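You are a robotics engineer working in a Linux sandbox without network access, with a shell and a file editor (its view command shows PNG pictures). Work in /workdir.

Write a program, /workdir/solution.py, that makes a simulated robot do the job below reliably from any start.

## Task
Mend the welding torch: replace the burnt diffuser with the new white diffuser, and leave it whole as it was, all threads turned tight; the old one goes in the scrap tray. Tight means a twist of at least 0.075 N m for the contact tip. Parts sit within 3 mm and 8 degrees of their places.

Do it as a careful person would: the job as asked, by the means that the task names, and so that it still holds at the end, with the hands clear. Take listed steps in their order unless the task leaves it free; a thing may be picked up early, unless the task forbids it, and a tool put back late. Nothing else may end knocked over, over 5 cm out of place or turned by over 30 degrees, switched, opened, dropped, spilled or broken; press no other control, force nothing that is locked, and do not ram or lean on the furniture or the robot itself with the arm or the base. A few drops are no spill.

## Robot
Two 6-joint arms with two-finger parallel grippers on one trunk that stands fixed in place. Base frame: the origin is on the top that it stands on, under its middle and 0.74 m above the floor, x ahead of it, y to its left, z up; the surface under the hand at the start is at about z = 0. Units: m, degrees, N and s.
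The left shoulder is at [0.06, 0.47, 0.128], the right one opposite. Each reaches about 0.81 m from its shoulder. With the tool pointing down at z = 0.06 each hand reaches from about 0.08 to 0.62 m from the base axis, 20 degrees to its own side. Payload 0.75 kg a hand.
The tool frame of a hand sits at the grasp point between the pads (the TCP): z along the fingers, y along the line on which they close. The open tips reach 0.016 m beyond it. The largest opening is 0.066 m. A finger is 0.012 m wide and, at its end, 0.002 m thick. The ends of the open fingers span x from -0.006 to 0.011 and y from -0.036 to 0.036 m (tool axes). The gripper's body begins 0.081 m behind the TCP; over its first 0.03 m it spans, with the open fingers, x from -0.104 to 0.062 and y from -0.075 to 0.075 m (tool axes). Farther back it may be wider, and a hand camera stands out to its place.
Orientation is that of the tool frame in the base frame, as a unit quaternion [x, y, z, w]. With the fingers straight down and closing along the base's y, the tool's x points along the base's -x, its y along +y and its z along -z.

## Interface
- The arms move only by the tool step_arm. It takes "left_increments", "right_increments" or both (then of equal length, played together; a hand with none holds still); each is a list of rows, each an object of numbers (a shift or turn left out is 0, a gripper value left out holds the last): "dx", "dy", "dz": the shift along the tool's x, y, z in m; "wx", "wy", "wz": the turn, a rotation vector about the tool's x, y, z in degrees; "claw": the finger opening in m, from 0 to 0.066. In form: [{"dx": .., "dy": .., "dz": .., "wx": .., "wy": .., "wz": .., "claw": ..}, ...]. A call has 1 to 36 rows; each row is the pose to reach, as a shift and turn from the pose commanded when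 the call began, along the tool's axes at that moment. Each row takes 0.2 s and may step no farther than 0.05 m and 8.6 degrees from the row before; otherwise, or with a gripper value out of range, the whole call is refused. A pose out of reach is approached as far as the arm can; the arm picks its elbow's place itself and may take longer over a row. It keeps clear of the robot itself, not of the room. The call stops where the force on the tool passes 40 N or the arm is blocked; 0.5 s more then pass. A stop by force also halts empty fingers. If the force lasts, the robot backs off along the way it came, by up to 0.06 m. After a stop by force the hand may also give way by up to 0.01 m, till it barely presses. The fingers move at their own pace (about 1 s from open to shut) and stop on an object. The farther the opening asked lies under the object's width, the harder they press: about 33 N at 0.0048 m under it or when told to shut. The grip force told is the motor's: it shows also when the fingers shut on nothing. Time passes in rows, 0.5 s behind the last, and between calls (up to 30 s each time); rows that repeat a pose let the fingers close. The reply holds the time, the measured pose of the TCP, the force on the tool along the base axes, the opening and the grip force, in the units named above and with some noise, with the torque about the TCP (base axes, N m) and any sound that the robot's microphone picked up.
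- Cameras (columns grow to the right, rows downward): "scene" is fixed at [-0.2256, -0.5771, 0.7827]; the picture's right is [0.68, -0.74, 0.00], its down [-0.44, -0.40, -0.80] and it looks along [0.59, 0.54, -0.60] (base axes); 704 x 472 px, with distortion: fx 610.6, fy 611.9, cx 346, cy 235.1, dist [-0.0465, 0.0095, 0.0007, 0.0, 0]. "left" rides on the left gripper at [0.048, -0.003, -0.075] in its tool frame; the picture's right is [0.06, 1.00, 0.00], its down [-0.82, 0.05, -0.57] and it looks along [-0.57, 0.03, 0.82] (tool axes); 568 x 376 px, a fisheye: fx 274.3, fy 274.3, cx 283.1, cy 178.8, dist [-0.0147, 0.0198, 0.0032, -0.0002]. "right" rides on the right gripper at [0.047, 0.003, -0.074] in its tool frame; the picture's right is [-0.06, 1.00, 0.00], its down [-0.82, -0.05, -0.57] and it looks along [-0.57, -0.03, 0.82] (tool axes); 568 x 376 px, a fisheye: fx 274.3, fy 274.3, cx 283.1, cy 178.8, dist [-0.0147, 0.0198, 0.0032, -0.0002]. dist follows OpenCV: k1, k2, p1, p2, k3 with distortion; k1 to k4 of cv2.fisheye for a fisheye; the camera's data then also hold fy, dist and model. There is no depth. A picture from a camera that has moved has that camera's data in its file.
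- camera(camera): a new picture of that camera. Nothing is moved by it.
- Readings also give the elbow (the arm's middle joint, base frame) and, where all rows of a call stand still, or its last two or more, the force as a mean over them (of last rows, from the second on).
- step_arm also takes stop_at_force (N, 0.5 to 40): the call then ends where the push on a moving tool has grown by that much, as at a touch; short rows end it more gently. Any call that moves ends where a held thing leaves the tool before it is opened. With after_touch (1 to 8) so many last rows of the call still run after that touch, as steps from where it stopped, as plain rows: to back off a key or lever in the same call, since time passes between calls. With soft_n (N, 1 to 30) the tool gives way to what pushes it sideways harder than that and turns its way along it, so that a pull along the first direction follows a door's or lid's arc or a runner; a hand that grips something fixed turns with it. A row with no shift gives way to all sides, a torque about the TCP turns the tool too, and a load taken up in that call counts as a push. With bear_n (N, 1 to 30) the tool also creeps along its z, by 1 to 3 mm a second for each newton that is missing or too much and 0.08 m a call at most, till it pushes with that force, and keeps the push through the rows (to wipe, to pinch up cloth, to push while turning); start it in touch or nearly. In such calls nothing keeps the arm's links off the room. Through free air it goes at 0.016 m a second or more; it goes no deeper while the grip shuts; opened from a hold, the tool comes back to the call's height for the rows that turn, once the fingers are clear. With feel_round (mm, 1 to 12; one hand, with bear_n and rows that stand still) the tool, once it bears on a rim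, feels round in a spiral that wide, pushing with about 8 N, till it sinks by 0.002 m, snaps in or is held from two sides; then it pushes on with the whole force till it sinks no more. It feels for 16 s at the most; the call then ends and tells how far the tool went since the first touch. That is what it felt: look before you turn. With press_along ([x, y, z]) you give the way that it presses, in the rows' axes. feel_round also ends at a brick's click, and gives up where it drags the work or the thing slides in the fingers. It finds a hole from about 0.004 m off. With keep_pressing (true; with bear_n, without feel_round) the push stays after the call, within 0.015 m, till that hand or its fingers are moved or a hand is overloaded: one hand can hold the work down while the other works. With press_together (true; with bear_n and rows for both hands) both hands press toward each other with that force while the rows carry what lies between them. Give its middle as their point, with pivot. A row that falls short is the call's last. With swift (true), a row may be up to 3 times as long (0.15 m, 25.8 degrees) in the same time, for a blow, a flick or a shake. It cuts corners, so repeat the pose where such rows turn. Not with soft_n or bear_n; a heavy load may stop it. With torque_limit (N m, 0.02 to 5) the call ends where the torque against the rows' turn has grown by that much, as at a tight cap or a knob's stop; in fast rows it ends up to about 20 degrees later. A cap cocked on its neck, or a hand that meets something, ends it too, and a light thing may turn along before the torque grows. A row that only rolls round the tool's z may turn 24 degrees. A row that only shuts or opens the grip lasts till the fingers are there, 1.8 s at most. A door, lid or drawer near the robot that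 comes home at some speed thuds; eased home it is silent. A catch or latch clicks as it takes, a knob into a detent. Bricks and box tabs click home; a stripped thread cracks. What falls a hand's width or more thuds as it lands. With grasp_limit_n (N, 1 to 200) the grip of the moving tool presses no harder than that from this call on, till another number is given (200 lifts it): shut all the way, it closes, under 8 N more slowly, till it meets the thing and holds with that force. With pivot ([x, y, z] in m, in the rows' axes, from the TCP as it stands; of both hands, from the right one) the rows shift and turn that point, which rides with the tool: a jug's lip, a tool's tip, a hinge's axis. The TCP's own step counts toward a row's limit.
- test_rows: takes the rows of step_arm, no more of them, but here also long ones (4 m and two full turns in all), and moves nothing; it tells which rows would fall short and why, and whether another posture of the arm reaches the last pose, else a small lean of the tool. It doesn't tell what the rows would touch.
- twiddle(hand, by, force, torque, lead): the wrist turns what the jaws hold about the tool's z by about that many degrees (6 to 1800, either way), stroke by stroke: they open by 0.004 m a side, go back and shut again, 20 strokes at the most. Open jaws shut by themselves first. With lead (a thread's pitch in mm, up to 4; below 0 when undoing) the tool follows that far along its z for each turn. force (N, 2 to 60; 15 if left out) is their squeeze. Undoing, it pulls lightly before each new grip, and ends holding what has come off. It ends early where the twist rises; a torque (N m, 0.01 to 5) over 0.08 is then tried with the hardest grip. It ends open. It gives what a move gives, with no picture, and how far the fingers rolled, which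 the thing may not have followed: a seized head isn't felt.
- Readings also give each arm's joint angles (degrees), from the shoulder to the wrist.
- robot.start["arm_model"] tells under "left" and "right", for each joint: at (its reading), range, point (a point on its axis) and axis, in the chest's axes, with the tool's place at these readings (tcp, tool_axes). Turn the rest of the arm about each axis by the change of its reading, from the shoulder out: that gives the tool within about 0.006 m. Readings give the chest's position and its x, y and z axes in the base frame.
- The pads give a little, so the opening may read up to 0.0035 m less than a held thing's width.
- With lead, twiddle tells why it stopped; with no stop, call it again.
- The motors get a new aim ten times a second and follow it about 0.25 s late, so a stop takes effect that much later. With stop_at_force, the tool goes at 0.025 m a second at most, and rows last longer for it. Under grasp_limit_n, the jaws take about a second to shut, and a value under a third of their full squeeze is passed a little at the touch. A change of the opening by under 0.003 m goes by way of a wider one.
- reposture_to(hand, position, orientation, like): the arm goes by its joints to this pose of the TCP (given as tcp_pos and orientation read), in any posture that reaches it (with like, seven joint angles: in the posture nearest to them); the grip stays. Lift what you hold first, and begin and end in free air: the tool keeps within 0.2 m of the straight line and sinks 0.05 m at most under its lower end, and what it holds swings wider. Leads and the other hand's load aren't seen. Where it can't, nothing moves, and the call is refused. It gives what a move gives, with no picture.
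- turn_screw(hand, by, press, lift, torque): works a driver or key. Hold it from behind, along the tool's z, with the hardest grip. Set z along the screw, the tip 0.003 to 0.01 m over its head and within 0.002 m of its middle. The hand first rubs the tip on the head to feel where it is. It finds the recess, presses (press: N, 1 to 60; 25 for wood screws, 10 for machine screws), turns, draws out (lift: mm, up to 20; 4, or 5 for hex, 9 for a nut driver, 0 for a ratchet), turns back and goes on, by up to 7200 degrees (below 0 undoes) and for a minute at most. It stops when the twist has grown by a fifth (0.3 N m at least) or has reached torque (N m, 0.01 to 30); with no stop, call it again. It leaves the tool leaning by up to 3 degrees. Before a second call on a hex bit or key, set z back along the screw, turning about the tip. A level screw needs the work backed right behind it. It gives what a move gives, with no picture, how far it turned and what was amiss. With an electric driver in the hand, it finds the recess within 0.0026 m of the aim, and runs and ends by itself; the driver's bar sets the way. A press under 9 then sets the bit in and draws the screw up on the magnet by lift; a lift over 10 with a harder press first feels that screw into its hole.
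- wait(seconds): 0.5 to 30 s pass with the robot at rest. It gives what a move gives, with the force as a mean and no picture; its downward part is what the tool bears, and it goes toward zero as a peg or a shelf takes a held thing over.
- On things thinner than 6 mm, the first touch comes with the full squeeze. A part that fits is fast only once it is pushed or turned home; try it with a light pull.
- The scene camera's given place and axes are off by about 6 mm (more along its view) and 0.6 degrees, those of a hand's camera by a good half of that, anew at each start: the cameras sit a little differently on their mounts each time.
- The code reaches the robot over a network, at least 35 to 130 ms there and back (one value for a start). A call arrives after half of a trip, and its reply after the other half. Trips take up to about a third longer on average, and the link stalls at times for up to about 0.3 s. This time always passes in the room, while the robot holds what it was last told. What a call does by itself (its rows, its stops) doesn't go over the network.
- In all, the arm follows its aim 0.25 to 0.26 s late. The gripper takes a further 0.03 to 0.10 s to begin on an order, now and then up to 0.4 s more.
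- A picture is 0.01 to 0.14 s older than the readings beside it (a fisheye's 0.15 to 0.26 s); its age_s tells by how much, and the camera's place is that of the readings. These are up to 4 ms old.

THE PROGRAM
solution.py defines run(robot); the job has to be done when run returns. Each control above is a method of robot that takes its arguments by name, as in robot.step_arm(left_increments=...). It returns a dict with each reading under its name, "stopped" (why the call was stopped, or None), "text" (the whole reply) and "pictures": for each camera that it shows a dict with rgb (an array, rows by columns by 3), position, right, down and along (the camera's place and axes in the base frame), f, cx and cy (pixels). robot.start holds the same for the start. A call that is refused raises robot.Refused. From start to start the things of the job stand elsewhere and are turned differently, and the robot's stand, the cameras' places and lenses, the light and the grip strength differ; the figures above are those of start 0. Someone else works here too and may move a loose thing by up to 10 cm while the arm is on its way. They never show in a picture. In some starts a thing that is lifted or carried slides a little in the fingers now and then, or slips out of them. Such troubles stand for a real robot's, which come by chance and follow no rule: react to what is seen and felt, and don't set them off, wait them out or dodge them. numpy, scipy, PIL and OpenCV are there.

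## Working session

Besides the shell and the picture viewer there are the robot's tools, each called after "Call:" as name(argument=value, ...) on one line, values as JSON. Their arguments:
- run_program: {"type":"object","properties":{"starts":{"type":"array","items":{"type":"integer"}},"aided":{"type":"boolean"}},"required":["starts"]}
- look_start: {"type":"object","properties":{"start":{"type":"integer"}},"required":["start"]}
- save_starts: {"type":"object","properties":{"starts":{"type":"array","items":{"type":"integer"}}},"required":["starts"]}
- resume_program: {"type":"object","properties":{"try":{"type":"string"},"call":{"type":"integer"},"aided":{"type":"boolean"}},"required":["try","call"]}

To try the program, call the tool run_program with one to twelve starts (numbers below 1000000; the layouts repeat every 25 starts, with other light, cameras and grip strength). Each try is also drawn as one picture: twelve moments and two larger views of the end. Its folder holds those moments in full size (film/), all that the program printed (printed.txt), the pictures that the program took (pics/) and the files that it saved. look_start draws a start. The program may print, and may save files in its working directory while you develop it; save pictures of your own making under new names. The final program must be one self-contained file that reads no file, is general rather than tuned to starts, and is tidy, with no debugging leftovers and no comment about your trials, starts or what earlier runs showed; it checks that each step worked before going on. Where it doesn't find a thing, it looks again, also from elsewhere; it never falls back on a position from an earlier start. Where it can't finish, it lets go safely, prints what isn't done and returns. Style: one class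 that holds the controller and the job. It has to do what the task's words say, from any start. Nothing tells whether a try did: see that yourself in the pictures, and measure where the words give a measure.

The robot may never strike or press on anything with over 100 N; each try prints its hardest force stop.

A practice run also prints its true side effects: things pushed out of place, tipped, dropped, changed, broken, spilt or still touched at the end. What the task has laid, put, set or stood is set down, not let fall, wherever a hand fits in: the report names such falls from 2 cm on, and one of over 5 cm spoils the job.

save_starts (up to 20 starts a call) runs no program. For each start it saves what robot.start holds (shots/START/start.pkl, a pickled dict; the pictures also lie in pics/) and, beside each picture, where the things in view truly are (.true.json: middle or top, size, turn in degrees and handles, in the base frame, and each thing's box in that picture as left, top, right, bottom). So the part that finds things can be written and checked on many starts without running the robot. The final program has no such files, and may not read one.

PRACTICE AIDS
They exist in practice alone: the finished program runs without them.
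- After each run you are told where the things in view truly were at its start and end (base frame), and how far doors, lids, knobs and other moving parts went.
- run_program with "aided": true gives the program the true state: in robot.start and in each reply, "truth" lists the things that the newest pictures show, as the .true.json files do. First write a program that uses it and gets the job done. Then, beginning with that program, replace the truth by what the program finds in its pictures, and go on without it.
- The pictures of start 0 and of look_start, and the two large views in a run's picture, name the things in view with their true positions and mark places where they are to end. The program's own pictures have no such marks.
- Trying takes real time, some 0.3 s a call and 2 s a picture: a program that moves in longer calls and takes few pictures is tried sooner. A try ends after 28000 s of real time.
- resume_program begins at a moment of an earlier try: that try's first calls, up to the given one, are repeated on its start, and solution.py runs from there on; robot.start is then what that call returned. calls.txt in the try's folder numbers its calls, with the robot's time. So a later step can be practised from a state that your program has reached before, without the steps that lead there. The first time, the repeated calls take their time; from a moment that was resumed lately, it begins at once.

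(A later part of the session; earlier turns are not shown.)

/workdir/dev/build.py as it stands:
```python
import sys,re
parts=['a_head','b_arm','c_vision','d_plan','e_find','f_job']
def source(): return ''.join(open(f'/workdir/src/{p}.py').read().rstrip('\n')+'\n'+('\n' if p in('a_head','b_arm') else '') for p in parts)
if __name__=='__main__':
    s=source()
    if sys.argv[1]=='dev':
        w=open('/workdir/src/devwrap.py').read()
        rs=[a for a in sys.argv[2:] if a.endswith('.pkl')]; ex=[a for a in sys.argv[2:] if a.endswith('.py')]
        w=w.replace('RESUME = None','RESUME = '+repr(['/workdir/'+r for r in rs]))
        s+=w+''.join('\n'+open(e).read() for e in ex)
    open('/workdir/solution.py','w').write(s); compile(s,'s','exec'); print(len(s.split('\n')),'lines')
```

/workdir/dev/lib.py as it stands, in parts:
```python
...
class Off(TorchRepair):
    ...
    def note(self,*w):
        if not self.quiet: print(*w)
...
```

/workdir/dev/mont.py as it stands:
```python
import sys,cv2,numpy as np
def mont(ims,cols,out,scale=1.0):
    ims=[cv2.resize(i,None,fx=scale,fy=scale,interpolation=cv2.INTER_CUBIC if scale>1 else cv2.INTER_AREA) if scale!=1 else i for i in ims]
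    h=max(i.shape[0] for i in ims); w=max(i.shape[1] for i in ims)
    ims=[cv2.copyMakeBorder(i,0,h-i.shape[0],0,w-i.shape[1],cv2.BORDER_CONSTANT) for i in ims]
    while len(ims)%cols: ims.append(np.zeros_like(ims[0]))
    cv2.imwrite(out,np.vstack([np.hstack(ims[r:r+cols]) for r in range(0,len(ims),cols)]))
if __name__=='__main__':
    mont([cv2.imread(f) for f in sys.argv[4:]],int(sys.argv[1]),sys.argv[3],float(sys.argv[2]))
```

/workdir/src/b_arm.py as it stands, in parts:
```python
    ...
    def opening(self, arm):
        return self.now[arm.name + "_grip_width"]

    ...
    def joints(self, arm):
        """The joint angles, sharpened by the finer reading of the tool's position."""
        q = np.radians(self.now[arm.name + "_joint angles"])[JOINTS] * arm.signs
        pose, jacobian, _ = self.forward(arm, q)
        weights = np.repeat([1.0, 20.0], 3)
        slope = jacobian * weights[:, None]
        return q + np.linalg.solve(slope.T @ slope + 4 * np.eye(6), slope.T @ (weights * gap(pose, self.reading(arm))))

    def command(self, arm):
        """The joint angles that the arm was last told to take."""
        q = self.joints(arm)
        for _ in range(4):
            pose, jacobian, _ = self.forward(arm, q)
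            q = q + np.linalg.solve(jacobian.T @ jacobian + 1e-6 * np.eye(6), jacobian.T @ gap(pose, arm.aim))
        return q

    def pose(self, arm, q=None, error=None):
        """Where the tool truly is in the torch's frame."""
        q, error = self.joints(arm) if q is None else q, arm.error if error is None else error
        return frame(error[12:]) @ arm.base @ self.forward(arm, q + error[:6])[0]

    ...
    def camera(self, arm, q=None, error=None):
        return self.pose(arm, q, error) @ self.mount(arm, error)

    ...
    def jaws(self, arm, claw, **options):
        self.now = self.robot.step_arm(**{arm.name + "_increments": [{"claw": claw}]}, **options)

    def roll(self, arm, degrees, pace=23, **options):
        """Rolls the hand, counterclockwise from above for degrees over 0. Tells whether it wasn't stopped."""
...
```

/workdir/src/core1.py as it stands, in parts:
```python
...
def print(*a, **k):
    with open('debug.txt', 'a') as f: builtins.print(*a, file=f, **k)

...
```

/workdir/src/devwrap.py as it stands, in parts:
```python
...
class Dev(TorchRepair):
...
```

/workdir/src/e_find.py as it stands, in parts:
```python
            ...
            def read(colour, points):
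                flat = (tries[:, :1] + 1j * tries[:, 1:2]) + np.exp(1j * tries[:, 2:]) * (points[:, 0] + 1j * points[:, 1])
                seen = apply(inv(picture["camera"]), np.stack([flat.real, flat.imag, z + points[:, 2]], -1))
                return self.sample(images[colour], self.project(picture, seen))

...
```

```bash
cd /workdir; for s in 13 3; do echo == $s; sed -n '/MARK inserted/,$p' runs/013_start$s/debug.txt | grep -v "settle" | sed 's/tension \[[^]]* \([-0-9.]*\) *\]/tn \1/' | cut -c1-200 | awk '!/over/ || NR%2==0' | head -75; done; cat /tmp/m1.txt | tail -n +10
```

```text
== 13
[336 393s] MARK inserted call 336 cpu 25
[336 393s] in q5 112.3 tn 0.11 z 177.39 [3.6, 6.8, 18.2] [-0.4, 0.19, 0.0] 0.0143 [([0.26, 0.0, 0.168], 149.0, 0)]
[337 395s] ('stroke', True) q5 -6.81 tn -0.75 z 176.81 [3.7, 3.1, 8.3] [-0.14, -0.24, 0.04] 0.014 [([0.26, 0.0, 0.167], 30.0, 0)]
[338 397s] ('stroke', True) q5 -127.19 tn -0.37 z 176.09 [-1.4, -8.6, 4.7] [-0.02, -0.1, 0.03] 0.014 [([0.26, 0.0, 0.167], -91.0, 0)]
[340 399s] open q5 -127.38 tn  z 179.48 [-3.9, -9.2, -4.1] [0.11, -0.13, 0.02] 0.026 [([0.26, 0.0, 0.167], -91.0, 0)]
[346 406s] grip q5 113.0 tn 0.09 z 176.13 [-0.5, -1.8, 2.1] [0.01, -0.08, -0.03] 0.014 [([0.26, 0.0, 0.167], -90.0, 0)]
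[347 408s] ('stroke', True) q5 -6.21 tn -0.68 z 175.73 [1.7, -0.8, -2.1] [0.13, 0.04, 0.04] 0.014 [([0.26, 0.0, 0.166], 151.0, 0)]
[348 410s] ('stroke', True) q5 -126.3 tn -0.59 z 175.5 [1.1, 0.4, 4.2] [0.05, 0.07, 0.03] 0.014 [([0.26, 0.0, 0.166], 31.0, 0)]
[350 412s] open q5 -126.41 tn 0.11 z 175.49 [-0.3, 1.3, 0.9] [-0.16, 0.03, -0.04] 0.026 [([0.26, 0.0, 0.166], 30.0, 0)]
[355 417s] grip q5 113.6 tn 0.15 z 176.82 [-3.5, -8.8, 0.2] [0.03, -0.05, 0.06] 0.014 [([0.26, 0.0, 0.166], 31.0, 0)]
[356 419s] ('stroke', True) q5 -5.29 tn -0.94 z 176.54 [-1.9, -6.3, -0.6] [0.21, -0.04, 0.03] 0.014 [([0.26, 0.0, 0.166], -88.0, 0)]
[357 421s] ('stroke', True) q5 -125.4 tn -0.83 z 175.94 [-1.8, -6.4, -0.2] [0.17, -0.09, 0.06] 0.014 [([0.26, 0.0, 0.165], 152.0, 0)]
[359 423s] open q5 -125.5 tn  z 175.93 [0.0, 1.2, 0.7] [-0.14, 0.02, -0.03] 0.026 [([0.26, 0.0, 0.165], 151.0, 0)]
[369 432s] grip q5 113.1 tn  z 176.07 [0.8, 3.7, -0.8] [-0.04, 0.1, -0.05] 0.014 [([0.26, 0.0, 0.165], 151.0, 0)]
[370 434s] ('stroke', True) q5 -5.92 tn -0.65 z 175.84 [-2.2, -8.4, -10.6] [0.23, -0.1, 0.07] 0.014 [([0.26, 0.0, 0.165], 31.0, 0)]
[371 436s] ('stroke', True) q5 -126.21 tn -0.36 z 175.52 [0.0, -3.4, -3.5] [0.08, -0.18, 0.06] 0.014 [([0.26, 0.0, 0.164], -89.0, 0)]
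[373 438s] open q5 -126.48 tn 0.27 z 175.32 [2.7, 5.5, 2.7] [-0.19, 0.03, -0.02] 0.026 [([0.26, 0.0, 0.164], -89.0, 0)]
[378 444s] grip q5 113.01 tn -0.07 z 173.45 [-4.0, -9.4, -0.8] [0.16, -0.07, 0.03] 0.014 [([0.26, 0.0, 0.164], -89.0, 0)]
[379 446s] ('stroke', True) q5 -6.29 tn -0.76 z 172.68 [5.3, 11.8, 8.4] [-0.28, -0.02, 0.03] 0.014 [([0.26, 0.0, 0.164], 151.0, 0)]
[380 448s] ('stroke', True) q5 -126.41 tn -0.63 z 172.33 [-0.2, -1.0, 0.2] [0.06, -0.22, 0.03] 0.014 [([0.26, 0.0, 0.164], 31.0, 0)]
[382 450s] open q5 -126.62 tn 0.21 z 172.15 [3.0, 6.5, 3.3] [-0.16, 0.04, 0.0] 0.026 [([0.26, 0.0, 0.164], 31.0, 0)]
[388 456s] grip q5 113.21 tn -0.16 z 172.38 [0.4, -0.3, 1.1] [0.08, 0.02, 0.0] 0.014 [([0.26, 0.0, 0.164], 31.0, 0)]
[389 458s] ('stroke', True) q5 -6.49 tn -0.44 z 171.92 [7.1, 12.0, 2.3] [0.01, 0.0, 0.05] 0.014 [([0.26, 0.0, 0.163], -89.0, 0)]
[390 458s]   TEXT step_arm stopped in row 6 (right hand): the torque grew by the amount asked; the commanded pose is now the measured one ['stopped in row 6 (right hand): the torque grew by the amount
[391 461s] ('stroke', False) q5 -126.02 tn -0.08 z 171.39 [-0.3, -1.5, 7.0] [0.03, 0.02, -0.03] 0.014 [([0.26, 0.0, 0.163], 151.0, 0)]
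[393 463s] open q5 -126.0 tn -0.02 z 171.38 [1.2, 3.4, 2.2] [-0.16, 0.06, 0.01] 0.026 [([0.26, 0.0, 0.163], 151.0, 0)]
[398 469s] grip q5 113.08 tn -0.13 z 172.19 [-2.1, -8.2, -1.5] [0.17, -0.04, -0.01] 0.014 [([0.26, 0.0, 0.163], 151.0, 0)]
[398 469s] MARK nearly call 398 cpu 25
[399 469s]   TEXT step_arm stopped in row 3 (right hand): the torque grew by the amount asked; the commanded pose is now the measured one ['stopped in row 3 (right hand): the torque grew by the amount
[400 470s] ('slow', False) q5 112.3 tn 0.01 z 172.07 [-0.7, -1.1, 8.1] [0.05, 0.04, -0.01] 0.014 [([0.26, 0.0, 0.163], 150.0, 0)]
[400 470s] MARK tight call 400 cpu 25
[401 471s] ('over', True) q5 110.99 tn -0.18 z 172.06 [-2.1, -4.5, 3.7] [0.13, 0.04, 0.04] 0.014 [([0.26, 0.0, 0.163], 149.0, 0)]
[403 473s] ('over', True) q5 108.1 tn -0.28 z 172.08 [1.1, -1.5, 6.1] [-0.01, 0.1, 0.05] 0.014 [([0.26, 0.0, 0.163], 146.0, 0)]
[405 475s] ('over', True) q5 105.12 tn -0.31 z 172.07 [3.4, 9.2, 14.2] [-0.22, 0.15, 0.05] 0.014 [([0.26, 0.0, 0.163], 143.0, 0)]
[407 477s] ('over', True) q5 101.89 tn -0.08 z 171.97 [0.1, -1.1, 6.9] [-0.15, 0.13, 0.02] 0.014 [([0.26, 0.0, 0.163], 140.0, 0)]
[409 479s] ('over', True) q5 100.11 tn -1.29 z 171.95 [2.4, 7.0, 11.3] [-0.14, 0.09, 0.3] 0.0143 [([0.26, 0.0, 0.163], 139.0, 0)]
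[411 481s] ('over', True) q5 97.81 tn  z 171.85 [-0.2, -1.9, 6.0] [0.02, 0.04, 0.46] 0.0143 [([0.26, 0.0, 0.163], 139.0, 0)]
[413 483s] ('over', True) q5 94.8 tn -1.98 z 171.93 [-0.6, -0.5, 4.8] [-0.13, 0.08, 0.47] 0.0145 [([0.26, 0.0, 0.163], 139.0, 0)]
[415 485s] ('over', True) q5 91.6 tn -1.78 z 171.75 [1.2, 4.2, 10.5] [-0.2, 0.01, 0.41] 0.015 [([0.26, 0.0, 0.163], 139.0, 0)]
[417 487s] ('over', True) q5 88.21 tn -1.39 z 171.64 [2.9, 5.4, 10.2] [-0.11, 0.1, 0.36] 0.0155 [([0.26, 0.0, 0.163], 139.0, 0)]
[419 489s] ('over', True) q5 85.31 tn -1.49 z 171.52 [-2.1, -5.6, -0.3] [0.18, -0.02, 0.37] 0.0155 [([0.26, 0.0, 0.163], 139.0, 0)]
[421 491s] ('over', True) q5 82.29 tn -1.47 z 171.45 [0.9, 1.9, 5.7] [-0.12, 0.07, 0.32] 0.0158 [([0.26, 0.0, 0.163], 139.0, 0)]
[423 493s] ('over', True) q5 79.19 tn -1.38 z 171.43 [-1.4, -1.3, 3.2] [0.02, 0.07, 0.3] 0.016 [([0.26, 0.0, 0.163], 139.0, 0)]
[425 495s] ('over', True) q5 75.99 tn -1.17 z 171.21 [3.4, 6.9, 11.5] [-0.16, 0.07, 0.25] 0.016 [([0.26, 0.0, 0.163], 139.0, 0)]
[427 497s] ('over', True) q5 72.79 tn -0.98 z 171.13 [-2.2, -5.0, 0.6] [0.25, -0.1, 0.2] 0.016 [([0.26, 0.0, 0.163], 139.0, 0)]
[429 498s] ('over', True) q5 69.89 tn -1.07 z 171.01 [2.6, 7.9, 11.9] [-0.17, 0.05, 0.2] 0.016 [([0.26, 0.0, 0.163], 139.0, 0)]
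[431 500s] ('over', True) q5 66.6 tn -0.78 z 170.8 [1.9, 4.8, 10.2] [-0.12, 0.1, 0.16] 0.016 [([0.26, 0.0, 0.163], 139.0, 0)]
[433 502s] ('over', True) q5 63.49 tn -0.67 z 170.74 [1.9, 7.7, 11.7] [-0.16, 0.06, 0.1] 0.016 [([0.26, 0.0, 0.163], 139.0, 0)]
[435 504s] ('over', True) q5 60.39 tn -0.57 z 170.53 [-0.6, -4.0, 0.3] [0.23, -0.01, 0.13] 0.0158 [([0.26, 0.0, 0.163], 139.0, 0)]
[437 506s] ('over', True) q5 57.29 tn -0.48 z 170.33 [2.7, 6.5, 10.1] [-0.15, 0.13, 0.09] 0.0155 [([0.26, 0.0, 0.163], 139.0, 0)]
[439 508s] ('over', True) q5 53.79 tn 0.03 z 170.12 [3.9, 10.8, 14.5] [-0.17, 0.12, 0.0] 0.0152 [([0.26, 0.0, 0.163], 139.0, 0)]
[440 509s] Traceback (most recent call last):
  File "solution.py", line 1305, in run
    dev.go_on() if dev.places else dev.run()
                                   ~~~~~~~^^
  File "solution.py", line 1202, in run
    self.keep_on()
    ~~~~~~~~~~~~^^
  File "solution.py", line 1207, in keep_on
    return self.mend()
           ~~~~~~~~~^^
  File "solution.py", line 1181, in mend
    self.screw_in(self.turner)
    ~~~~~~~~~~~~~^^^^^^^^^^^^^
  File "solution.py", line 1340, in screw_in
    raise SystemExit
SystemExit

[440 509s] END cpu 25
== 3
[249 313s] MARK inserted call 249 cpu 18
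[249 313s] in q5 111.8 tn  z 175.5 [4.0, -6.6, 16.4] [0.47, 0.33, 0.03] 0.0141 [([0.36, 0.05, 0.168], 149.0, 0)]
[250 315s] ('stroke', True) q5 -7.5 tn -0.68 z 174.58 [1.9, -3.3, 9.6] [0.12, 0.13, 0.02] 0.0141 [([0.36, 0.05, 0.167], 29.0, 0)]
[251 317s] ('stroke', True) q5 -127.61 tn -0.56 z 174.2 [0.9, -2.9, 8.4] [0.21, 0.2, 0.0] 0.0144 [([0.36, 0.05, 0.167], -92.0, 0)]
[253 318s] open q5 -127.52 tn  z 174.29 [1.4, -0.9, -0.7] [-0.05, -0.02, -0.01] 0.0264 [([0.36, 0.05, 0.167], -92.0, 0)]
[258 324s] grip q5 113.7 tn 0.12 z 176.36 [-0.1, -0.2, 6.8] [0.09, 0.11, 0.05] 0.0141 [([0.36, 0.05, 0.167], -89.0, 0)]
[259 327s] ('stroke', True) q5 -5.49 tn -0.68 z 176.09 [-4.1, 3.4, 0.3] [0.02, -0.12, -0.01] 0.0141 [([0.36, 0.05, 0.166], 152.0, 0)]
[260 328s] ('stroke', True) q5 -125.4 tn -0.77 z 175.7 [-7.9, 10.4, 0.4] [-0.13, -0.23, 0.04] 0.0141 [([0.36, 0.05, 0.166], 31.0, 0)]
[262 330s] open q5 -125.4 tn  z 175.68 [-2.0, 1.4, -1.1] [0.08, 0.08, -0.01] 0.0261 [([0.36, 0.05, 0.166], 31.0, 0)]
[270 339s] grip q5 113.51 tn  z 175.1 [-0.3, 0.5, -0.6] [-0.12, -0.02, 0.0] 0.0141 [([0.36, 0.05, 0.166], 31.0, 0)]
[271 341s] ('stroke', True) q5 -6.01 tn -0.57 z 174.68 [7.7, -12.1, 10.2] [0.11, 0.03, 0.01] 0.0141 [([0.36, 0.05, 0.166], -89.0, 0)]
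[272 343s] ('stroke', True) q5 -125.81 tn -0.77 z 174.39 [-0.2, 0.2, 0.5] [-0.3, -0.19, 0.02] 0.0141 [([0.36, 0.05, 0.165], 151.0, 0)]
[274 345s] open q5 -125.7 tn -0.11 z 174.09 [3.3, -3.9, 2.0] [0.13, 0.16, -0.05] 0.0261 [([0.36, 0.05, 0.165], 151.0, 0)]
[280 351s] grip q5 113.68 tn -0.19 z 175.52 [1.8, -1.7, 6.7] [0.09, 0.05, 0.0] 0.0141 [([0.36, 0.05, 0.165], 151.0, 0)]
[281 354s] ('stroke', True) q5 -6.0 tn  z 175.08 [0.0, -1.4, 2.7] [-0.12, 0.05, 0.04] 0.0141 [([0.36, 0.05, 0.165], 30.0, 0)]
[282 356s] ('stroke', True) q5 -125.89 tn -0.61 z 174.41 [-0.6, -1.8, 6.3] [-0.25, -0.12, 0.04] 0.0141 [([0.36, 0.05, 0.164], -90.0, 0)]
[284 358s] open q5 -125.99 tn 0.11 z 173.0 [4.1, -6.0, 2.8] [0.11, 0.12, -0.01] 0.0261 [([0.36, 0.05, 0.164], -90.0, 0)]
[294 368s] grip q5 113.31 tn -0.11 z 174.09 [-1.7, 2.4, -0.3] [-0.15, 0.0, -0.03] 0.0141 [([0.36, 0.05, 0.164], -90.0, 0)]
[295 370s] ('stroke', True) q5 -5.91 tn -0.88 z 173.48 [-2.1, 2.6, -0.7] [0.02, -0.12, 0.03] 0.0141 [([0.36, 0.05, 0.164], 151.0, 0)]
[296 372s] ('stroke', True) q5 -126.3 tn -0.49 z 172.98 [-5.8, 4.4, -0.8] [-0.18, -0.22, 0.03] 0.0141 [([0.36, 0.05, 0.164], 30.0, 0)]
[298 374s] open q5 -126.38 tn 0.08 z 172.99 [-0.8, 1.8, 0.0] [0.04, 0.09, -0.01] 0.0261 [([0.36, 0.05, 0.164], 30.0, 0)]
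[303 379s] grip q5 113.91 tn 0.45 z 171.89 [2.7, -4.9, 5.0] [0.14, 0.15, -0.03] 0.0141 [([0.36, 0.05, 0.164], 30.0, 0)]
[304 382s] ('stroke', True) q5 -5.2 tn -0.43 z 171.39 [-3.2, 1.6, -2.5] [-0.28, -0.2, 0.04] 0.0141 [([0.36, 0.05, 0.163], -89.0, 0)]
[305 384s] ('stroke', True) q5 -125.0 tn -0.64 z 171.12 [0.4, 0.0, 1.1] [-0.26, -0.16, 0.02] 0.0141 [([0.36, 0.05, 0.163], 151.0, 0)]
[307 386s] open q5 -125.2 tn  z 170.33 [2.9, -2.8, 2.3] [0.01, 0.06, 0.04] 0.0261 [([0.36, 0.05, 0.163], 151.0, 0)]
[312 391s] grip q5 113.61 tn -0.28 z 175.3 [-4.0, 3.7, 0.3] [-0.06, -0.01, 0.04] 0.0141 [([0.36, 0.05, 0.163], 151.0, 0)]
[312 391s] MARK nearly call 312 cpu 18
[313 393s] ('slow', True) q5 107.61 tn -0.28 z 175.31 [0.9, -3.3, 5.1] [0.22, 0.06, 0.01] 0.0141 [([0.36, 0.05, 0.163], 145.0, 0)]
[314 394s] ('slow', True) q5 101.68 tn -0.35 z 175.3 [-1.3, 1.1, 0.2] [0.11, 0.0, 0.02] 0.0141 [([0.36, 0.05, 0.163], 139.0, 0)]
[315 395s] ('slow', True) q5 95.7 tn -0.36 z 175.2 [1.2, -2.9, 5.2] [0.21, 0.15, 0.04] 0.0141 [([0.36, 0.05, 0.163], 133.0, 0)]
[316 396s] ('slow', True) q5 89.81 tn -0.48 z 175.2 [1.3, -3.2, 4.5] [0.24, 0.13, 0.02] 0.0141 [([0.36, 0.05, 0.163], 127.0, 0)]
[317 397s] ('slow', True) q5 83.51 tn -0.17 z 175.2 [3.4, -6.4, 7.0] [0.24, 0.09, 0.06] 0.0141 [([0.36, 0.05, 0.163], 121.0, 0)]
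[318 399s] ('slow', True) q5 77.7 tn -0.36 z 175.2 [-4.6, 4.4, -0.5] [0.15, -0.05, 0.05] 0.0141 [([0.36, 0.05, 0.163], 115.0, 0)]
[319 400s] ('slow', True) q5 71.5 tn -0.17 z 175.2 [-1.0, 0.3, 0.0] [0.12, 0.02, 0.03] 0.0141 [([0.36, 0.05, 0.163], 109.0, 0)]
[320 401s] ('slow', True) q5 65.81 tn -0.47 z 175.09 [1.4, -3.0, 4.8] [0.24, 0.12, 0.03] 0.0141 [([0.36, 0.05, 0.163], 103.0, 0)]
[321 402s] ('slow', True) q5 59.71 tn -0.37 z 175.09 [1.1, -2.5, 5.4] [0.27, 0.16, 0.03] 0.0141 [([0.36, 0.05, 0.163], 97.0, 0)]
[322 404s] ('slow', True) q5 53.59 tn -0.26 z 175.1 [-2.5, 2.8, 0.6] [-0.02, -0.1, 0.05] 0.0141 [([0.36, 0.05, 0.163], 91.0, 0)]
[323 405s] ('slow', True) q5 47.89 tn -0.55 z 175.09 [-3.5, 4.0, 0.0] [-0.01, -0.1, 0.04] 0.0141 [([0.36, 0.05, 0.163], 85.0, 0)]
[324 406s] ('slow', True) q5 42.0 tn -0.66 z 174.99 [-5.7, 6.7, -2.0] [-0.17, -0.2, 0.02] 0.0141 [([0.36, 0.05, 0.162], 79.0, 0)]
[325 407s] ('slow', True) q5 35.91 tn -0.57 z 174.98 [-5.9, 6.6, -1.4] [-0.16, -0.25, 0.07] 0.0141 [([0.36, 0.05, 0.162], 73.0, 0)]
[326 408s] ('slow', True) q5 30.09 tn -0.75 z 174.98 [-3.8, 3.7, 0.5] [-0.06, -0.13, 0.13] 0.0141 [([0.36, 0.05, 0.162], 67.0, 0)]
[326 408s] MARK tight call 326 cpu 18
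[328 410s] ('over', True) q5 27.12 tn -0.78 z 175.19 [3.3, -5.4, 2.4] [0.12, 0.0, 0.13] 0.0141 [([0.36, 0.05, 0.162], 64.0, 0)]
[330 412s] ('over', True) q5 24.5 tn -1.16 z 175.2 [-3.3, 3.7, -0.2] [-0.15, -0.16, 0.19] 0.0141 [([0.36, 0.05, 0.162], 62.0, 0)]
[332 414s] ('over', True) q5 21.72 tn -1.37 z 175.21 [-6.4, 10.6, -2.6] [-0.26, -0.18, 0.27] 0.0141 [([0.36, 0.05, 0.162], 60.0, 0)]
[334 416s] ('over', True) q5 19.0 tn -1.66 z 175.2 [1.3, -4.2, 5.6] [0.14, 0.16, 0.39] 0.0141 [([0.36, 0.05, 0.162], 58.0, 0)]
[336 418s] ('over', True) q5 16.12 tn -1.78 z 175.18 [4.4, -9.1, 10.5] [0.19, 0.15, 0.37] 0.0144 [([0.36, 0.05, 0.162], 56.0, 0)]
[338 420s] ('over', True) q5 13.32 tn -1.98 z 175.19 [-4.0, 3.6, 0.1] [-0.14, -0.14, 0.44] 0.0144 [([0.36, 0.05, 0.162], 54.0, 0)]
[340 422s] ('over', True) q5 10.41 tn -2.07 z 175.18 [-4.1, 3.7, -0.1] [-0.18, -0.1, 0.46] 0.0144 [([0.36, 0.05, 0.162], 52.0, 0)]
[342 424s] ('over', True) q5 6.8 tn -1.46 z 175.19 [-4.9, 4.1, -0.2] [-0.15, -0.16, 0.41] 0.0147 [([0.36, 0.05, 0.162], 51.0, 0)]
[344 426s] ('over', True) q5 4.01 tn -1.66 z 175.09 [3.6, -8.1, 12.7] [0.28, 0.09, 0.38] 0.015 [([0.36, 0.05, 0.162], 50.0, 0)]
[346 428s] ('over', True) q5 1.1 tn -1.76 z 174.89 [-3.7, 4.0, 0.3] [-0.07, -0.23, 0.4] 0.015 [([0.36, 0.05, 0.162], 49.0, 0)]
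[348 430s] ('over', True) q5 -1.88 tn -1.78 z 174.88 [0.3, -3.1, 5.8] [0.26, 0.03, 0.37] 0.0153 [([0.36, 0.05, 0.162], 49.0, 0)]
[350 432s] ('over', True) q5 -5.1 tn -1.56 z 174.89 [1.6, -4.7, 4.4] [0.2, 0.16, 0.35] 0.0156 [([0.36, 0.05, 0.162], 48.0, 0)]
[352 435s] ('over', True) q5 -8.59 tn -1.07 z 174.87 [-0.8, -0.3, -0.5] [-0.09, -0.18, 0.23] 0.0159 [([0.36, 0.05, 0.162], 47.0, 0)]
[354 437s] ('over', True) q5 -11.4 tn -1.25 z 174.9 [0.9, -3.4, 5.4] [0.19, 0.16, 0.29] 0.0159 [([0.36, 0.05, 0.162], 47.0, 0)]
[356 439s] ('over', True) q5 -14.59 tn -1.06 z 174.89 [-5.2, 5.6, -0.5] [-0.16, -0.14, 0.24] 0.0162 [([0.36, 0.05, 0.162], 47.0, 0)]
[358 441s] ('over', True) q5 -17.51 tn -1.15 z 174.89 [-3.6, 3.0, -0.4] [-0.14, -0.11, 0.27] 0.0162 [([0.36, 0.05, 0.162], 47.0, 0)]
[360 443s] ('over', True) q5 -20.89 tn -0.76 z 174.87 [4.4, -7.8, 8.2] [0.17, 0.15, 0.18] 0.0162 [([0.36, 0.05, 0.162], 47.0, 0)]
[362 445s] ('over', True) q5 -24.0 tn -0.65 z 174.79 [-4.7, 5.5, -1.0] [-0.19, -0.1, 0.12] 0.0162 [([0.36, 0.05, 0.162], 47.0, 0)]
[364 447s] ('over', True) q5 -26.91 tn -0.74 z 174.79 [-5.3, 7.6, -1.7] [-0.27, 0.02, 0.04] 0.0159 [([0.36, 0.05, 0.162], 47.0, 0)]
[366 449s] ('over', True) q5 -30.11 tn -0.55 z 174.7 [4.7, -7.9, 9.4] [0.2, 0.13, 0.06] 0.0159 [([0.36, 0.05, 0.162], 47.0, 0)]
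[366 449s] Traceback (most recent call last):
  File "solution.py", line 1305, in run
    dev.go_on() if dev.places else dev.run()
                                   ~~~~~~~^^
  File "solution.py", line 1202, in run
    self.keep_on()
    ~~~~~~~~~~~~^^
  File "solution.py", line 1207, in keep_on
    return self.mend()
           ~~~~~~~~~^^
  File "solution.py", line 1181, in mend
    self.screw_in(self.turner)
    ~~~~~~~~~~~~~^^^^^^^^^^^^^
2 ok sim 38s calls 18 pics 6 cpu 163 worst 6.86 (11, 'right', array([-0.026, -0.09 ,  0.243])) 
    trouble there is no way to take the nozzle off
    trouble there is no way to take the nozzle off
    trouble there is no way to take the nozzle off
    trouble there is no way to take the nozzle off
    trouble there is no way to take the nozzle off
5 exit sim 232s calls 185 pics 23 cpu 39 worst 1.42 (124, 'left', array([-0.002,  0.004,  0.167])) 
    carry nozzle right 15 0.26 [-140.  -10.    0.]
    carry old diffuser left 42 0.78 [-170. -190.    0.]
    carry new diffuser left 25 0.63 [  0.   0. 125.]
```

```bash
cd /workdir && grep -h "TEXT\|trouble" runs/013_start{13,3,9,12,4}/debug.txt | cut -c1-250; sed -n '/MARK inserted/,$p' runs/013_start9/debug.txt | grep -v "settle\|open q5" | sed 's/tension \[[^]]* \([-0-9.]*\) *\]/tn \1/' | cut -c1-150 | awk '!/over/ || NR%2==0' | head -52; grep "over" runs/013_start13/debug.txt | head -12 | cut -c1-220
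```

```text
[70 128s]   TEXT step_arm None ['heard: pop']
[390 458s]   TEXT step_arm stopped in row 6 (right hand): the torque grew by the amount asked; the commanded pose is now the measured one ['stopped in row 6 (right hand): the torque grew by the amount asked; the commanded pose is now the measured one
[399 469s]   TEXT step_arm stopped in row 3 (right hand): the torque grew by the amount asked; the commanded pose is now the measured one ['stopped in row 3 (right hand): the torque grew by the amount asked; the commanded pose is now the measured one
[41 75s]   TEXT step_arm None ['heard: pop']
[44 72s]   TEXT step_arm None ['heard: pop']
[231 276s] trouble the new diffuser doesn't go home
[388 413s] trouble the tip doesn't go on
[494 496s] trouble the tip doesn't go on
[609 608s]   TEXT step_arm stopped in row 6 (left hand): the torque grew by the amount asked; the commanded pose is now the measured one ['stopped in row 6 (left hand): the torque grew by the amount asked; the commanded pose is now the measured one']
[618 618s]   TEXT step_arm stopped in row 3 (left hand): the torque grew by the amount asked; the commanded pose is now the measured one ['stopped in row 3 (left hand): the torque grew by the amount asked; the commanded pose is now the measured one']
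[82 115s]   TEXT step_arm None ['heard: pop']
[101 133s] trouble something is under the nozzle
[115 144s] trouble something is under the nozzle
[132 158s] trouble something is under the nozzle
[146 169s] trouble something is under the nozzle
[160 181s] trouble something is under the nozzle
[23 45s] trouble there is no way to take the nozzle off
[28 66s] trouble there is no way to take the nozzle off
[28 66s] trouble there is no way to take the nozzle off
[28 66s] trouble there is no way to take the nozzle off
[28 66s] trouble there is no way to take the nozzle off
[552 541s] MARK inserted call 552 cpu 26
[552 541s] in q5 122.6 tn -0.28 z 176.26 [3.8, -4.4, 17.5] [0.36, 0.24, -0.01] 0.014 [([0.31, 0.0, 0.168], 149.0, 0)]
[553 544s] ('stroke', True) q5 3.08 tn -0.75 z 175.62 [3.2, -8.3, 9.1] [-0.07, -0.11, 0.05] 0.0143 [([0.31, 0.0, 0.167], 30.0, 0)]
[554 546s] ('stroke', True) q5 -116.77 tn  z 174.47 [-2.8, 0.0, 7.4] [0.13, 0.13, 0.03] 0.0146 [([0.31, 0.0, 0.167], -91.0, 0)]
[562 554s] grip q5 124.5 tn -0.31 z 177.31 [-7.1, 14.3, 0.0] [-0.27, -0.12, 0.0] 0.014 [([0.31, 0.0, 0.167], -90.0, 0)]
[563 556s] ('stroke', True) q5 4.88 tn -0.69 z 176.75 [0.8, -3.4, 2.0] [-0.07, 0.02, 0.04] 0.014 [([0.31, 0.0, 0.166], 150.0, 0)]
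[564 558s] ('stroke', True) q5 -115.19 tn -0.63 z 176.31 [-7.4, 12.3, 0.8] [-0.3, -0.13, 0.04] 0.014 [([0.31, 0.0, 0.166], 30.0, 0)]
[572 566s] grip q5 124.37 tn -0.45 z 175.3 [-3.1, 3.8, -0.7] [-0.06, -0.06, 0.02] 0.014 [([0.31, 0.0, 0.166], 31.0, 0)]
[573 568s] ('stroke', True) q5 4.7 tn -0.78 z 175.23 [-2.6, -0.7, 0.0] [-0.1, -0.17, 0.02] 0.014 [([0.31, 0.0, 0.166], -89.0, 0)]
[574 570s] ('stroke', True) q5 -115.1 tn -0.98 z 174.42 [4.3, -11.8, 11.4] [0.31, 0.16, 0.01] 0.014 [([0.31, 0.0, 0.165], 151.0, 0)]
[583 579s] grip q5 124.09 tn -0.22 z 175.0 [2.9, -5.3, 7.6] [0.09, 0.15, 0.0] 0.014 [([0.31, 0.0, 0.165], 151.0, 0)]
[584 581s] ('stroke', True) q5 4.89 tn -1.02 z 174.73 [0.3, -3.5, -0.1] [0.08, 0.03, -0.03] 0.014 [([0.31, 0.0, 0.165], 31.0, 0)]
[585 582s] ('stroke', True) q5 -115.1 tn -1.03 z 174.32 [-2.5, 0.2, 2.9] [-0.26, -0.07, 0.04] 0.014 [([0.31, 0.0, 0.164], -89.0, 0)]
[593 591s] grip q5 124.09 tn -0.27 z 173.59 [2.3, -3.1, 3.8] [0.11, 0.01, 0.03] 0.014 [([0.31, 0.0, 0.164], -89.0, 0)]
[594 593s] ('stroke', True) q5 4.69 tn -0.87 z 173.3 [-5.9, 7.6, -4.2] [-0.13, -0.11, 0.03] 0.014 [([0.31, 0.0, 0.164], 151.0, 0)]
[595 595s] ('stroke', True) q5 -115.4 tn -0.79 z 172.87 [-5.2, 5.5, -0.6] [-0.19, -0.17, -0.02] 0.014 [([0.31, 0.0, 0.164], 31.0, 0)]
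[607 606s] grip q5 124.4 tn -0.31 z 173.97 [-7.7, 13.1, -2.4] [-0.12, -0.12, 0.03] 0.014 [([0.31, 0.0, 0.164], 31.0, 0)]
[608 608s] ('stroke', True) q5 4.99 tn -0.89 z 173.79 [-2.7, 1.8, -1.3] [-0.01, -0.08, 0.01] 0.014 [([0.31, 0.0, 0.163], -89.0, 0)]
[609 608s]   TEXT step_arm stopped in row 6 (left hand): the torque grew by the amount asked; the commanded pose is now the measured one ['stopped in 
[610 611s] ('stroke', False) q5 -113.2 tn -0.02 z 173.38 [0.0, 1.0, 8.3] [-0.02, 0.02, 0.0] 0.014 [([0.31, 0.0, 0.163], 153.0, 0)]
[617 618s] grip q5 124.2 tn -0.08 z 171.77 [-5.8, 9.7, -1.6] [-0.28, -0.11, 0.05] 0.0143 [([0.31, 0.0, 0.163], 152.0, 0)]
[617 618s] MARK nearly call 617 cpu 26
[618 618s]   TEXT step_arm stopped in row 3 (left hand): the torque grew by the amount asked; the commanded pose is now the measured one ['stopped in 
[619 621s] ('slow', False) q5 119.4 tn  z 171.77 [-0.4, 2.1, 6.3] [-0.02, -0.01, 0.04] 0.0143 [([0.31, 0.0, 0.163], 148.0, 0)]
[619 621s] MARK tight call 619 cpu 26
[620 622s] ('over', True) q5 119.4 tn  z 171.77 [-1.5, 1.6, 7.0] [-0.13, -0.07, 0.3] 0.0143 [([0.31, 0.0, 0.163], 148.0, 0)]
[622 624s] ('over', True) q5 117.0 tn  z 171.67 [-0.7, -0.1, 7.7] [-0.04, -0.02, 0.46] 0.0146 [([0.31, 0.0, 0.163], 148.0, 0)]
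[624 626s] ('over', True) q5 113.7 tn  z 171.57 [-0.4, -0.2, 8.7] [-0.03, -0.02, 0.39] 0.0148 [([0.31, 0.0, 0.163], 148.0, 0)]
[626 627s] ('over', True) q5 110.4 tn  z 171.44 [0.0, 0.6, 7.5] [0.01, 0.02, 0.4] 0.0151 [([0.31, 0.0, 0.163], 148.0, 0)]
[628 629s] ('over', True) q5 107.41 tn -1.61 z 171.26 [-4.1, 6.5, 1.7] [-0.18, -0.1, 0.4] 0.0156 [([0.31, 0.0, 0.163], 148.0, 0)]
[630 631s] ('over', True) q5 104.31 tn -1.51 z 171.16 [-3.5, 6.0, 3.1] [-0.19, -0.1, 0.3] 0.0156 [([0.31, 0.0, 0.163], 148.0, 0)]
[632 633s] ('over', True) q5 101.2 tn  z 171.15 [-4.5, 9.7, 1.1] [-0.27, -0.1, 0.29] 0.0159 [([0.31, 0.0, 0.163], 148.0, 0)]
[634 635s] ('over', True) q5 98.19 tn -1.39 z 170.96 [-4.9, 9.1, 1.3] [-0.2, -0.08, 0.3] 0.0161 [([0.31, 0.0, 0.163], 148.0, 0)]
[636 637s] ('over', True) q5 95.1 tn  z 170.87 [3.8, -6.2, 10.9] [0.01, 0.04, 0.25] 0.0161 [([0.31, 0.0, 0.163], 148.0, 0)]
[638 639s] ('over', True) q5 92.0 tn  z 170.87 [2.6, -6.3, 9.8] [0.05, 0.06, 0.24] 0.0161 [([0.31, 0.0, 0.163], 148.0, 0)]
[640 641s] ('over', True) q5 88.72 tn -0.92 z 170.75 [2.6, -2.9, 8.0] [0.02, 0.09, 0.19] 0.0161 [([0.31, 0.0, 0.163], 148.0, 0)]
[642 643s] ('over', True) q5 85.79 tn -0.99 z 170.57 [2.4, -2.4, 8.6] [-0.01, 0.06, 0.14] 0.0161 [([0.31, 0.0, 0.163], 148.0, 0)]
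[644 645s] ('over', True) q5 82.59 tn -0.79 z 170.47 [3.0, -5.6, 10.0] [0.06, 0.08, 0.11] 0.0159 [([0.31, 0.0, 0.163], 148.0, 0)]
[646 647s] ('over', True) q5 79.22 tn -0.42 z 170.3 [-2.8, 5.4, -0.3] [-0.28, -0.16, 0.1] 0.0159 [([0.31, 0.0, 0.163], 148.0, 0)]
[648 649s] ('over', True) q5 76.3 tn  z 170.26 [-3.2, 8.1, -0.4] [-0.37, -0.17, 0.07] 0.0156 [([0.31, 0.0, 0.163], 148.0, 0)]
[650 651s] ('over', True) q5 73.1 tn  z 170.07 [-3.5, 7.8, -0.2] [-0.31, -0.2, 0.03] 0.0153 [([0.31, 0.0, 0.163], 148.0, 0)]
[652 653s] ('over', True) q5 70.0 tn  z 169.86 [7.1, -12.0, 15.1] [0.05, 0.09, -0.05] 0.0148 [([0.31, 0.0, 0.163], 148.0, 0)]
[654 655s] ('over', True) q5 66.9 tn  z 169.88 [-3.5, 8.6, 0.3] [-0.58, -0.3, 0.03] 0.0143 [([0.31, 0.0, 0.163], 148.0, 0)]
[656 657s] ('over', True) q5 64.3 tn  z 169.74 [2.8, -3.3, 5.5] [-0.2, -0.07, 0.03] 0.0143 [([0.31, 0.0, 0.163], 148.0, 0)]
[658 659s] ('over', True) q5 61.98 tn -1.18 z 169.68 [1.7, -3.3, 4.6] [-0.21, -0.11, 0.15] 0.014 [([0.31, 0.0, 0.163], 148.0, 0)]
[659 660s] Traceback (most recent call last):
  File "solution.py", line 1305, in run
    dev.go_on() if dev.places else dev.run()
                                   ~~~~~~~^^
  File "solution.py", line 1202, in run
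    self.keep_on()
    ~~~~~~~~~~~~^^
[401 471s] ('over', True) q5 110.99 tension [-0.02 -0.06  0.08  0.04 -0.07 -0.18] z 172.06 [-2.1, -4.5, 3.7] [0.13, 0.04, 0.04] 0.014 [([0.26, 0.0, 0.163], 149.0, 0)]
[402 472s] ('over', True) q5 109.7 tension [-0.01 -0.09  0.13  0.03 -0.1  -0.38] z 172.07 [-1.6, -4.9, 3.3] [0.18, -0.01, 0.05] 0.014 [([0.26, 0.0, 0.163], 147.0, 0)]
[403 473s] ('over', True) q5 108.1 tension [-0.01 -0.11  0.17  0.03 -0.14 -0.28] z 172.08 [1.1, -1.5, 6.1] [-0.01, 0.1, 0.05] 0.014 [([0.26, 0.0, 0.163], 146.0, 0)]
[404 474s] ('over', True) q5 106.8 tension [-0.   -0.11  0.17  0.03 -0.12 -0.49] z 172.09 [2.8, 4.3, 9.1] [-0.09, 0.09, 0.03] 0.014 [([0.26, 0.0, 0.163], 145.0, 0)]
[405 475s] ('over', True) q5 105.12 tension [-0.01 -0.09  0.14  0.04 -0.08 -0.31] z 172.07 [3.4, 9.2, 14.2] [-0.22, 0.15, 0.05] 0.014 [([0.26, 0.0, 0.163], 143.0, 0)]
[406 476s] ('over', True) q5 103.78 tension [-0.01 -0.07  0.1   0.04 -0.03 -0.47] z 172.06 [2.8, 8.5, 14.5] [-0.24, 0.12, 0.02] 0.014 [([0.26, 0.0, 0.163], 142.0, 0)]
[407 477s] ('over', True) q5 101.89 tension [-0.   -0.08  0.09  0.04 -0.02 -0.08] z 171.97 [0.1, -1.1, 6.9] [-0.15, 0.13, 0.02] 0.014 [([0.26, 0.0, 0.163], 140.0, 0)]
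[408 478s] ('over', True) q5 100.89 tension [-0.   -0.06  0.05  0.04  0.03 -0.57] z 171.96 [0.2, -1.2, 6.7] [-0.02, 0.07, 0.13] 0.014 [([0.26, 0.0, 0.163], 139.0, 0)]
[409 479s] ('over', True) q5 100.11 tension [ 0.02 -0.06  0.06  0.    0.05 -1.29] z 171.95 [2.4, 7.0, 11.3] [-0.14, 0.09, 0.3] 0.0143 [([0.26, 0.0, 0.163], 139.0, 0)]
[410 480s] ('over', True) q5 99.11 tension [ 0.06 -0.06  0.06 -0.07  0.04 -1.8 ] z 171.95 [0.1, -0.9, 6.2] [-0.03, 0.03, 0.4] 0.0143 [([0.26, 0.0, 0.163], 139.0, 0)]
[411 481s] ('over', True) q5 97.81 tension [ 0.09 -0.06  0.05 -0.17  0.05 -2.  ] z 171.85 [-0.2, -1.9, 6.0] [0.02, 0.04, 0.46] 0.0143 [([0.26, 0.0, 0.163], 139.0, 0)]
[412 482s] ('over', True) q5 96.6 tension [ 0.08 -0.07  0.05 -0.09  0.06 -2.29] z 171.85 [2.6, 3.2, 11.7] [-0.17, -0.02, 0.48] 0.0145 [([0.26, 0.0, 0.163], 139.0, 0)]
```

```bash
cd /workdir; python3 - <<'E'
import pickle
exec(open('dev/lib.py').read())
for s in (13,9,3):
    L=pickle.load(open(f'runs/013_start{s}/log.pkl','rb'))
    for e in L[-4:]:
        print(s,e['call'],[(t['name'][:5],t['centre'],t['yaw'],t['tilt'],t['foot_top_z']) for t in e['truth'] if t['name'] in('white diffuser','contact tip')])
E
cat > dev/e10.py <<'E'
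def go_on(self):
    arm = self.turner
    def show(tag):
        t = [(x["centre"][2], x["yaw"], x["tilt"], x["foot_top_z"]) for x in self.truth if x["name"] in ("contact tip", "white diffuser")]
        self.note(tag, "q5", round(np.degrees(self.joints(arm)[5]), 2), "tn", np.degrees(self.command(arm) - self.joints(arm))[5].round(2), "z", round(self.pose(arm)[2, 3] * 1e3, 2),
                  self.now[arm.name + "_wrist_force"], self.now[arm.name + "_wrist_torque"][2], self.opening(arm), t)
    self.robot.camera(camera=arm.name)
    def until(limit, n):
        for k in range(n):
            self.roll(arm, -1.5, pace=1); show("on")
            if self.now[arm.name + "_wrist_torque"][2] > limit: break
    until(0.25, 30)
    for k in range(12):
        self.roll(arm, 1.0, pace=1); show("back")
    self.roll(arm, 100); show("far back")
    self.roll(arm, -95); show("far on")
    until(0.25, 60)
    self.jaws(arm, 0.026); self.roll(arm, 60)
    self.now = self.robot.twiddle(hand=arm.name, by=120, torque=0.12, lead=1.25); show("twiddle"); self.note(self.now["text"])
    self.robot.camera(camera="scene")
Dev.go_on = go_on
E
python3 dev/build.py dev runs/013_start13/state_nearly.pkl dev/e10.py
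```

```text
13 282 [('white', [0.26, 0.001, 0.137], -95.0, 0, [0.125, 0.149]), ('conta', [0.258, 0.0, 0.179], 149.0, 5, [0.155, 0.202])]
13 296 [('white', [0.26, 0.001, 0.137], -95.0, 0, [0.125, 0.149]), ('conta', [0.256, 0.0, 0.175], 149.0, 6, [0.151, 0.198])]
13 309 [('white', [0.26, 0.001, 0.137], -95.0, 0, [0.125, 0.149]), ('conta', [0.255, 0.0, 0.176], 149.0, 6, [0.153, 0.2])]
13 324 [('white', [0.26, 0.0, 0.137], -95.0, 0, [0.125, 0.149]), ('conta', [0.254, 0.0, 0.176], 149.0, 7, [0.153, 0.2])]
9 503 [('white', [0.31, 0.0, 0.137], -87.0, 0, [0.125, 0.149]), ('conta', [0.31, 0.0, 0.209], 150.0, 1, [0.186, 0.232])]
9 508 [('white', [0.31, 0.0, 0.137], -87.0, 0, [0.125, 0.149]), ('conta', [0.31, 0.0, 0.168], 149.0, 0, [0.145, 0.19])]
9 523 [('white', [0.31, 0.0, 0.137], -87.0, 0, [0.125, 0.149]), ('conta', [0.312, 0.001, 0.176], 149.0, 1, [0.153, 0.199])]
9 539 [('white', [0.31, 0.0, 0.137], -87.0, 0, [0.125, 0.149]), ('conta', [0.311, 0.006, 0.179], 150.0, 1, [0.156, 0.202])]
3 207 [('white', [0.362, 0.049, 0.176], 95.0, 0, [0.164, 0.188]), ('conta', [0.241, 0.498, 0.257], 91.0, 1, [0.235, 0.28])]
3 210 [('white', [0.36, 0.049, 0.165], 97.0, 0, [0.153, 0.177]), ('conta', [0.241, 0.498, 0.257], 91.0, 1, [0.235, 0.28])]
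3 233 [('white', [0.361, 0.051, 0.137], 95.0, 0, [0.125, 0.149]), ('conta', [0.357, 0.051, 0.213], 148.0, 1, [0.191, 0.236])]
3 241 [('white', [0.361, 0.051, 0.137], 95.0, 0, [0.125, 0.149]), ('conta', [0.36, 0.051, 0.173], 149.0, 1, [0.15, 0.196])]
1333 lines
```

Call:
resume_program(try="runs/013_start13", call=398, aided=true)

```text
start 13: the program ran to its end; ended at 608 s after 31 calls; force stops 0; side effects: none; picture: runs/014_start13/film.png
truly, at the start (base frame, m): white diffuser middle [0.349, 0.047, 0.012], turned -129.0 degrees; contact tip middle [0.26, 0.0, 0.163], turned -90.0 degrees; gas nozzle middle [0.26, 0.0, 0.145], turned -90.0 degrees; torch scrap top [0.21, -0.24, 0.004], turned -90.0 degrees; scrap tray middle [0.21, -0.24, 0.015], turned -90.0 degrees; torch leaflet middle [0.506, 0.097, 0.133], turned -90.0 degrees
truly, at the end (base frame, m): white diffuser middle [0.26, 0.0, 0.137], turned -139.0 degrees; contact tip middle [0.26, 0.0, 0.163], turned 138.0 degrees; gas nozzle middle [0.14, -0.024, 0.042], turned -83.0 degrees; burnt diffuser middle [0.213, -0.245, 0.016], turned -116.0 degrees; torch scrap top [0.21, -0.24, 0.004], turned -90.0 degrees; torch leaflet middle [0.506, 0.097, 0.133], turned -90.0 degrees; scrap tray middle [0.21, -0.24, 0.015], turned -90.0 degrees
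```

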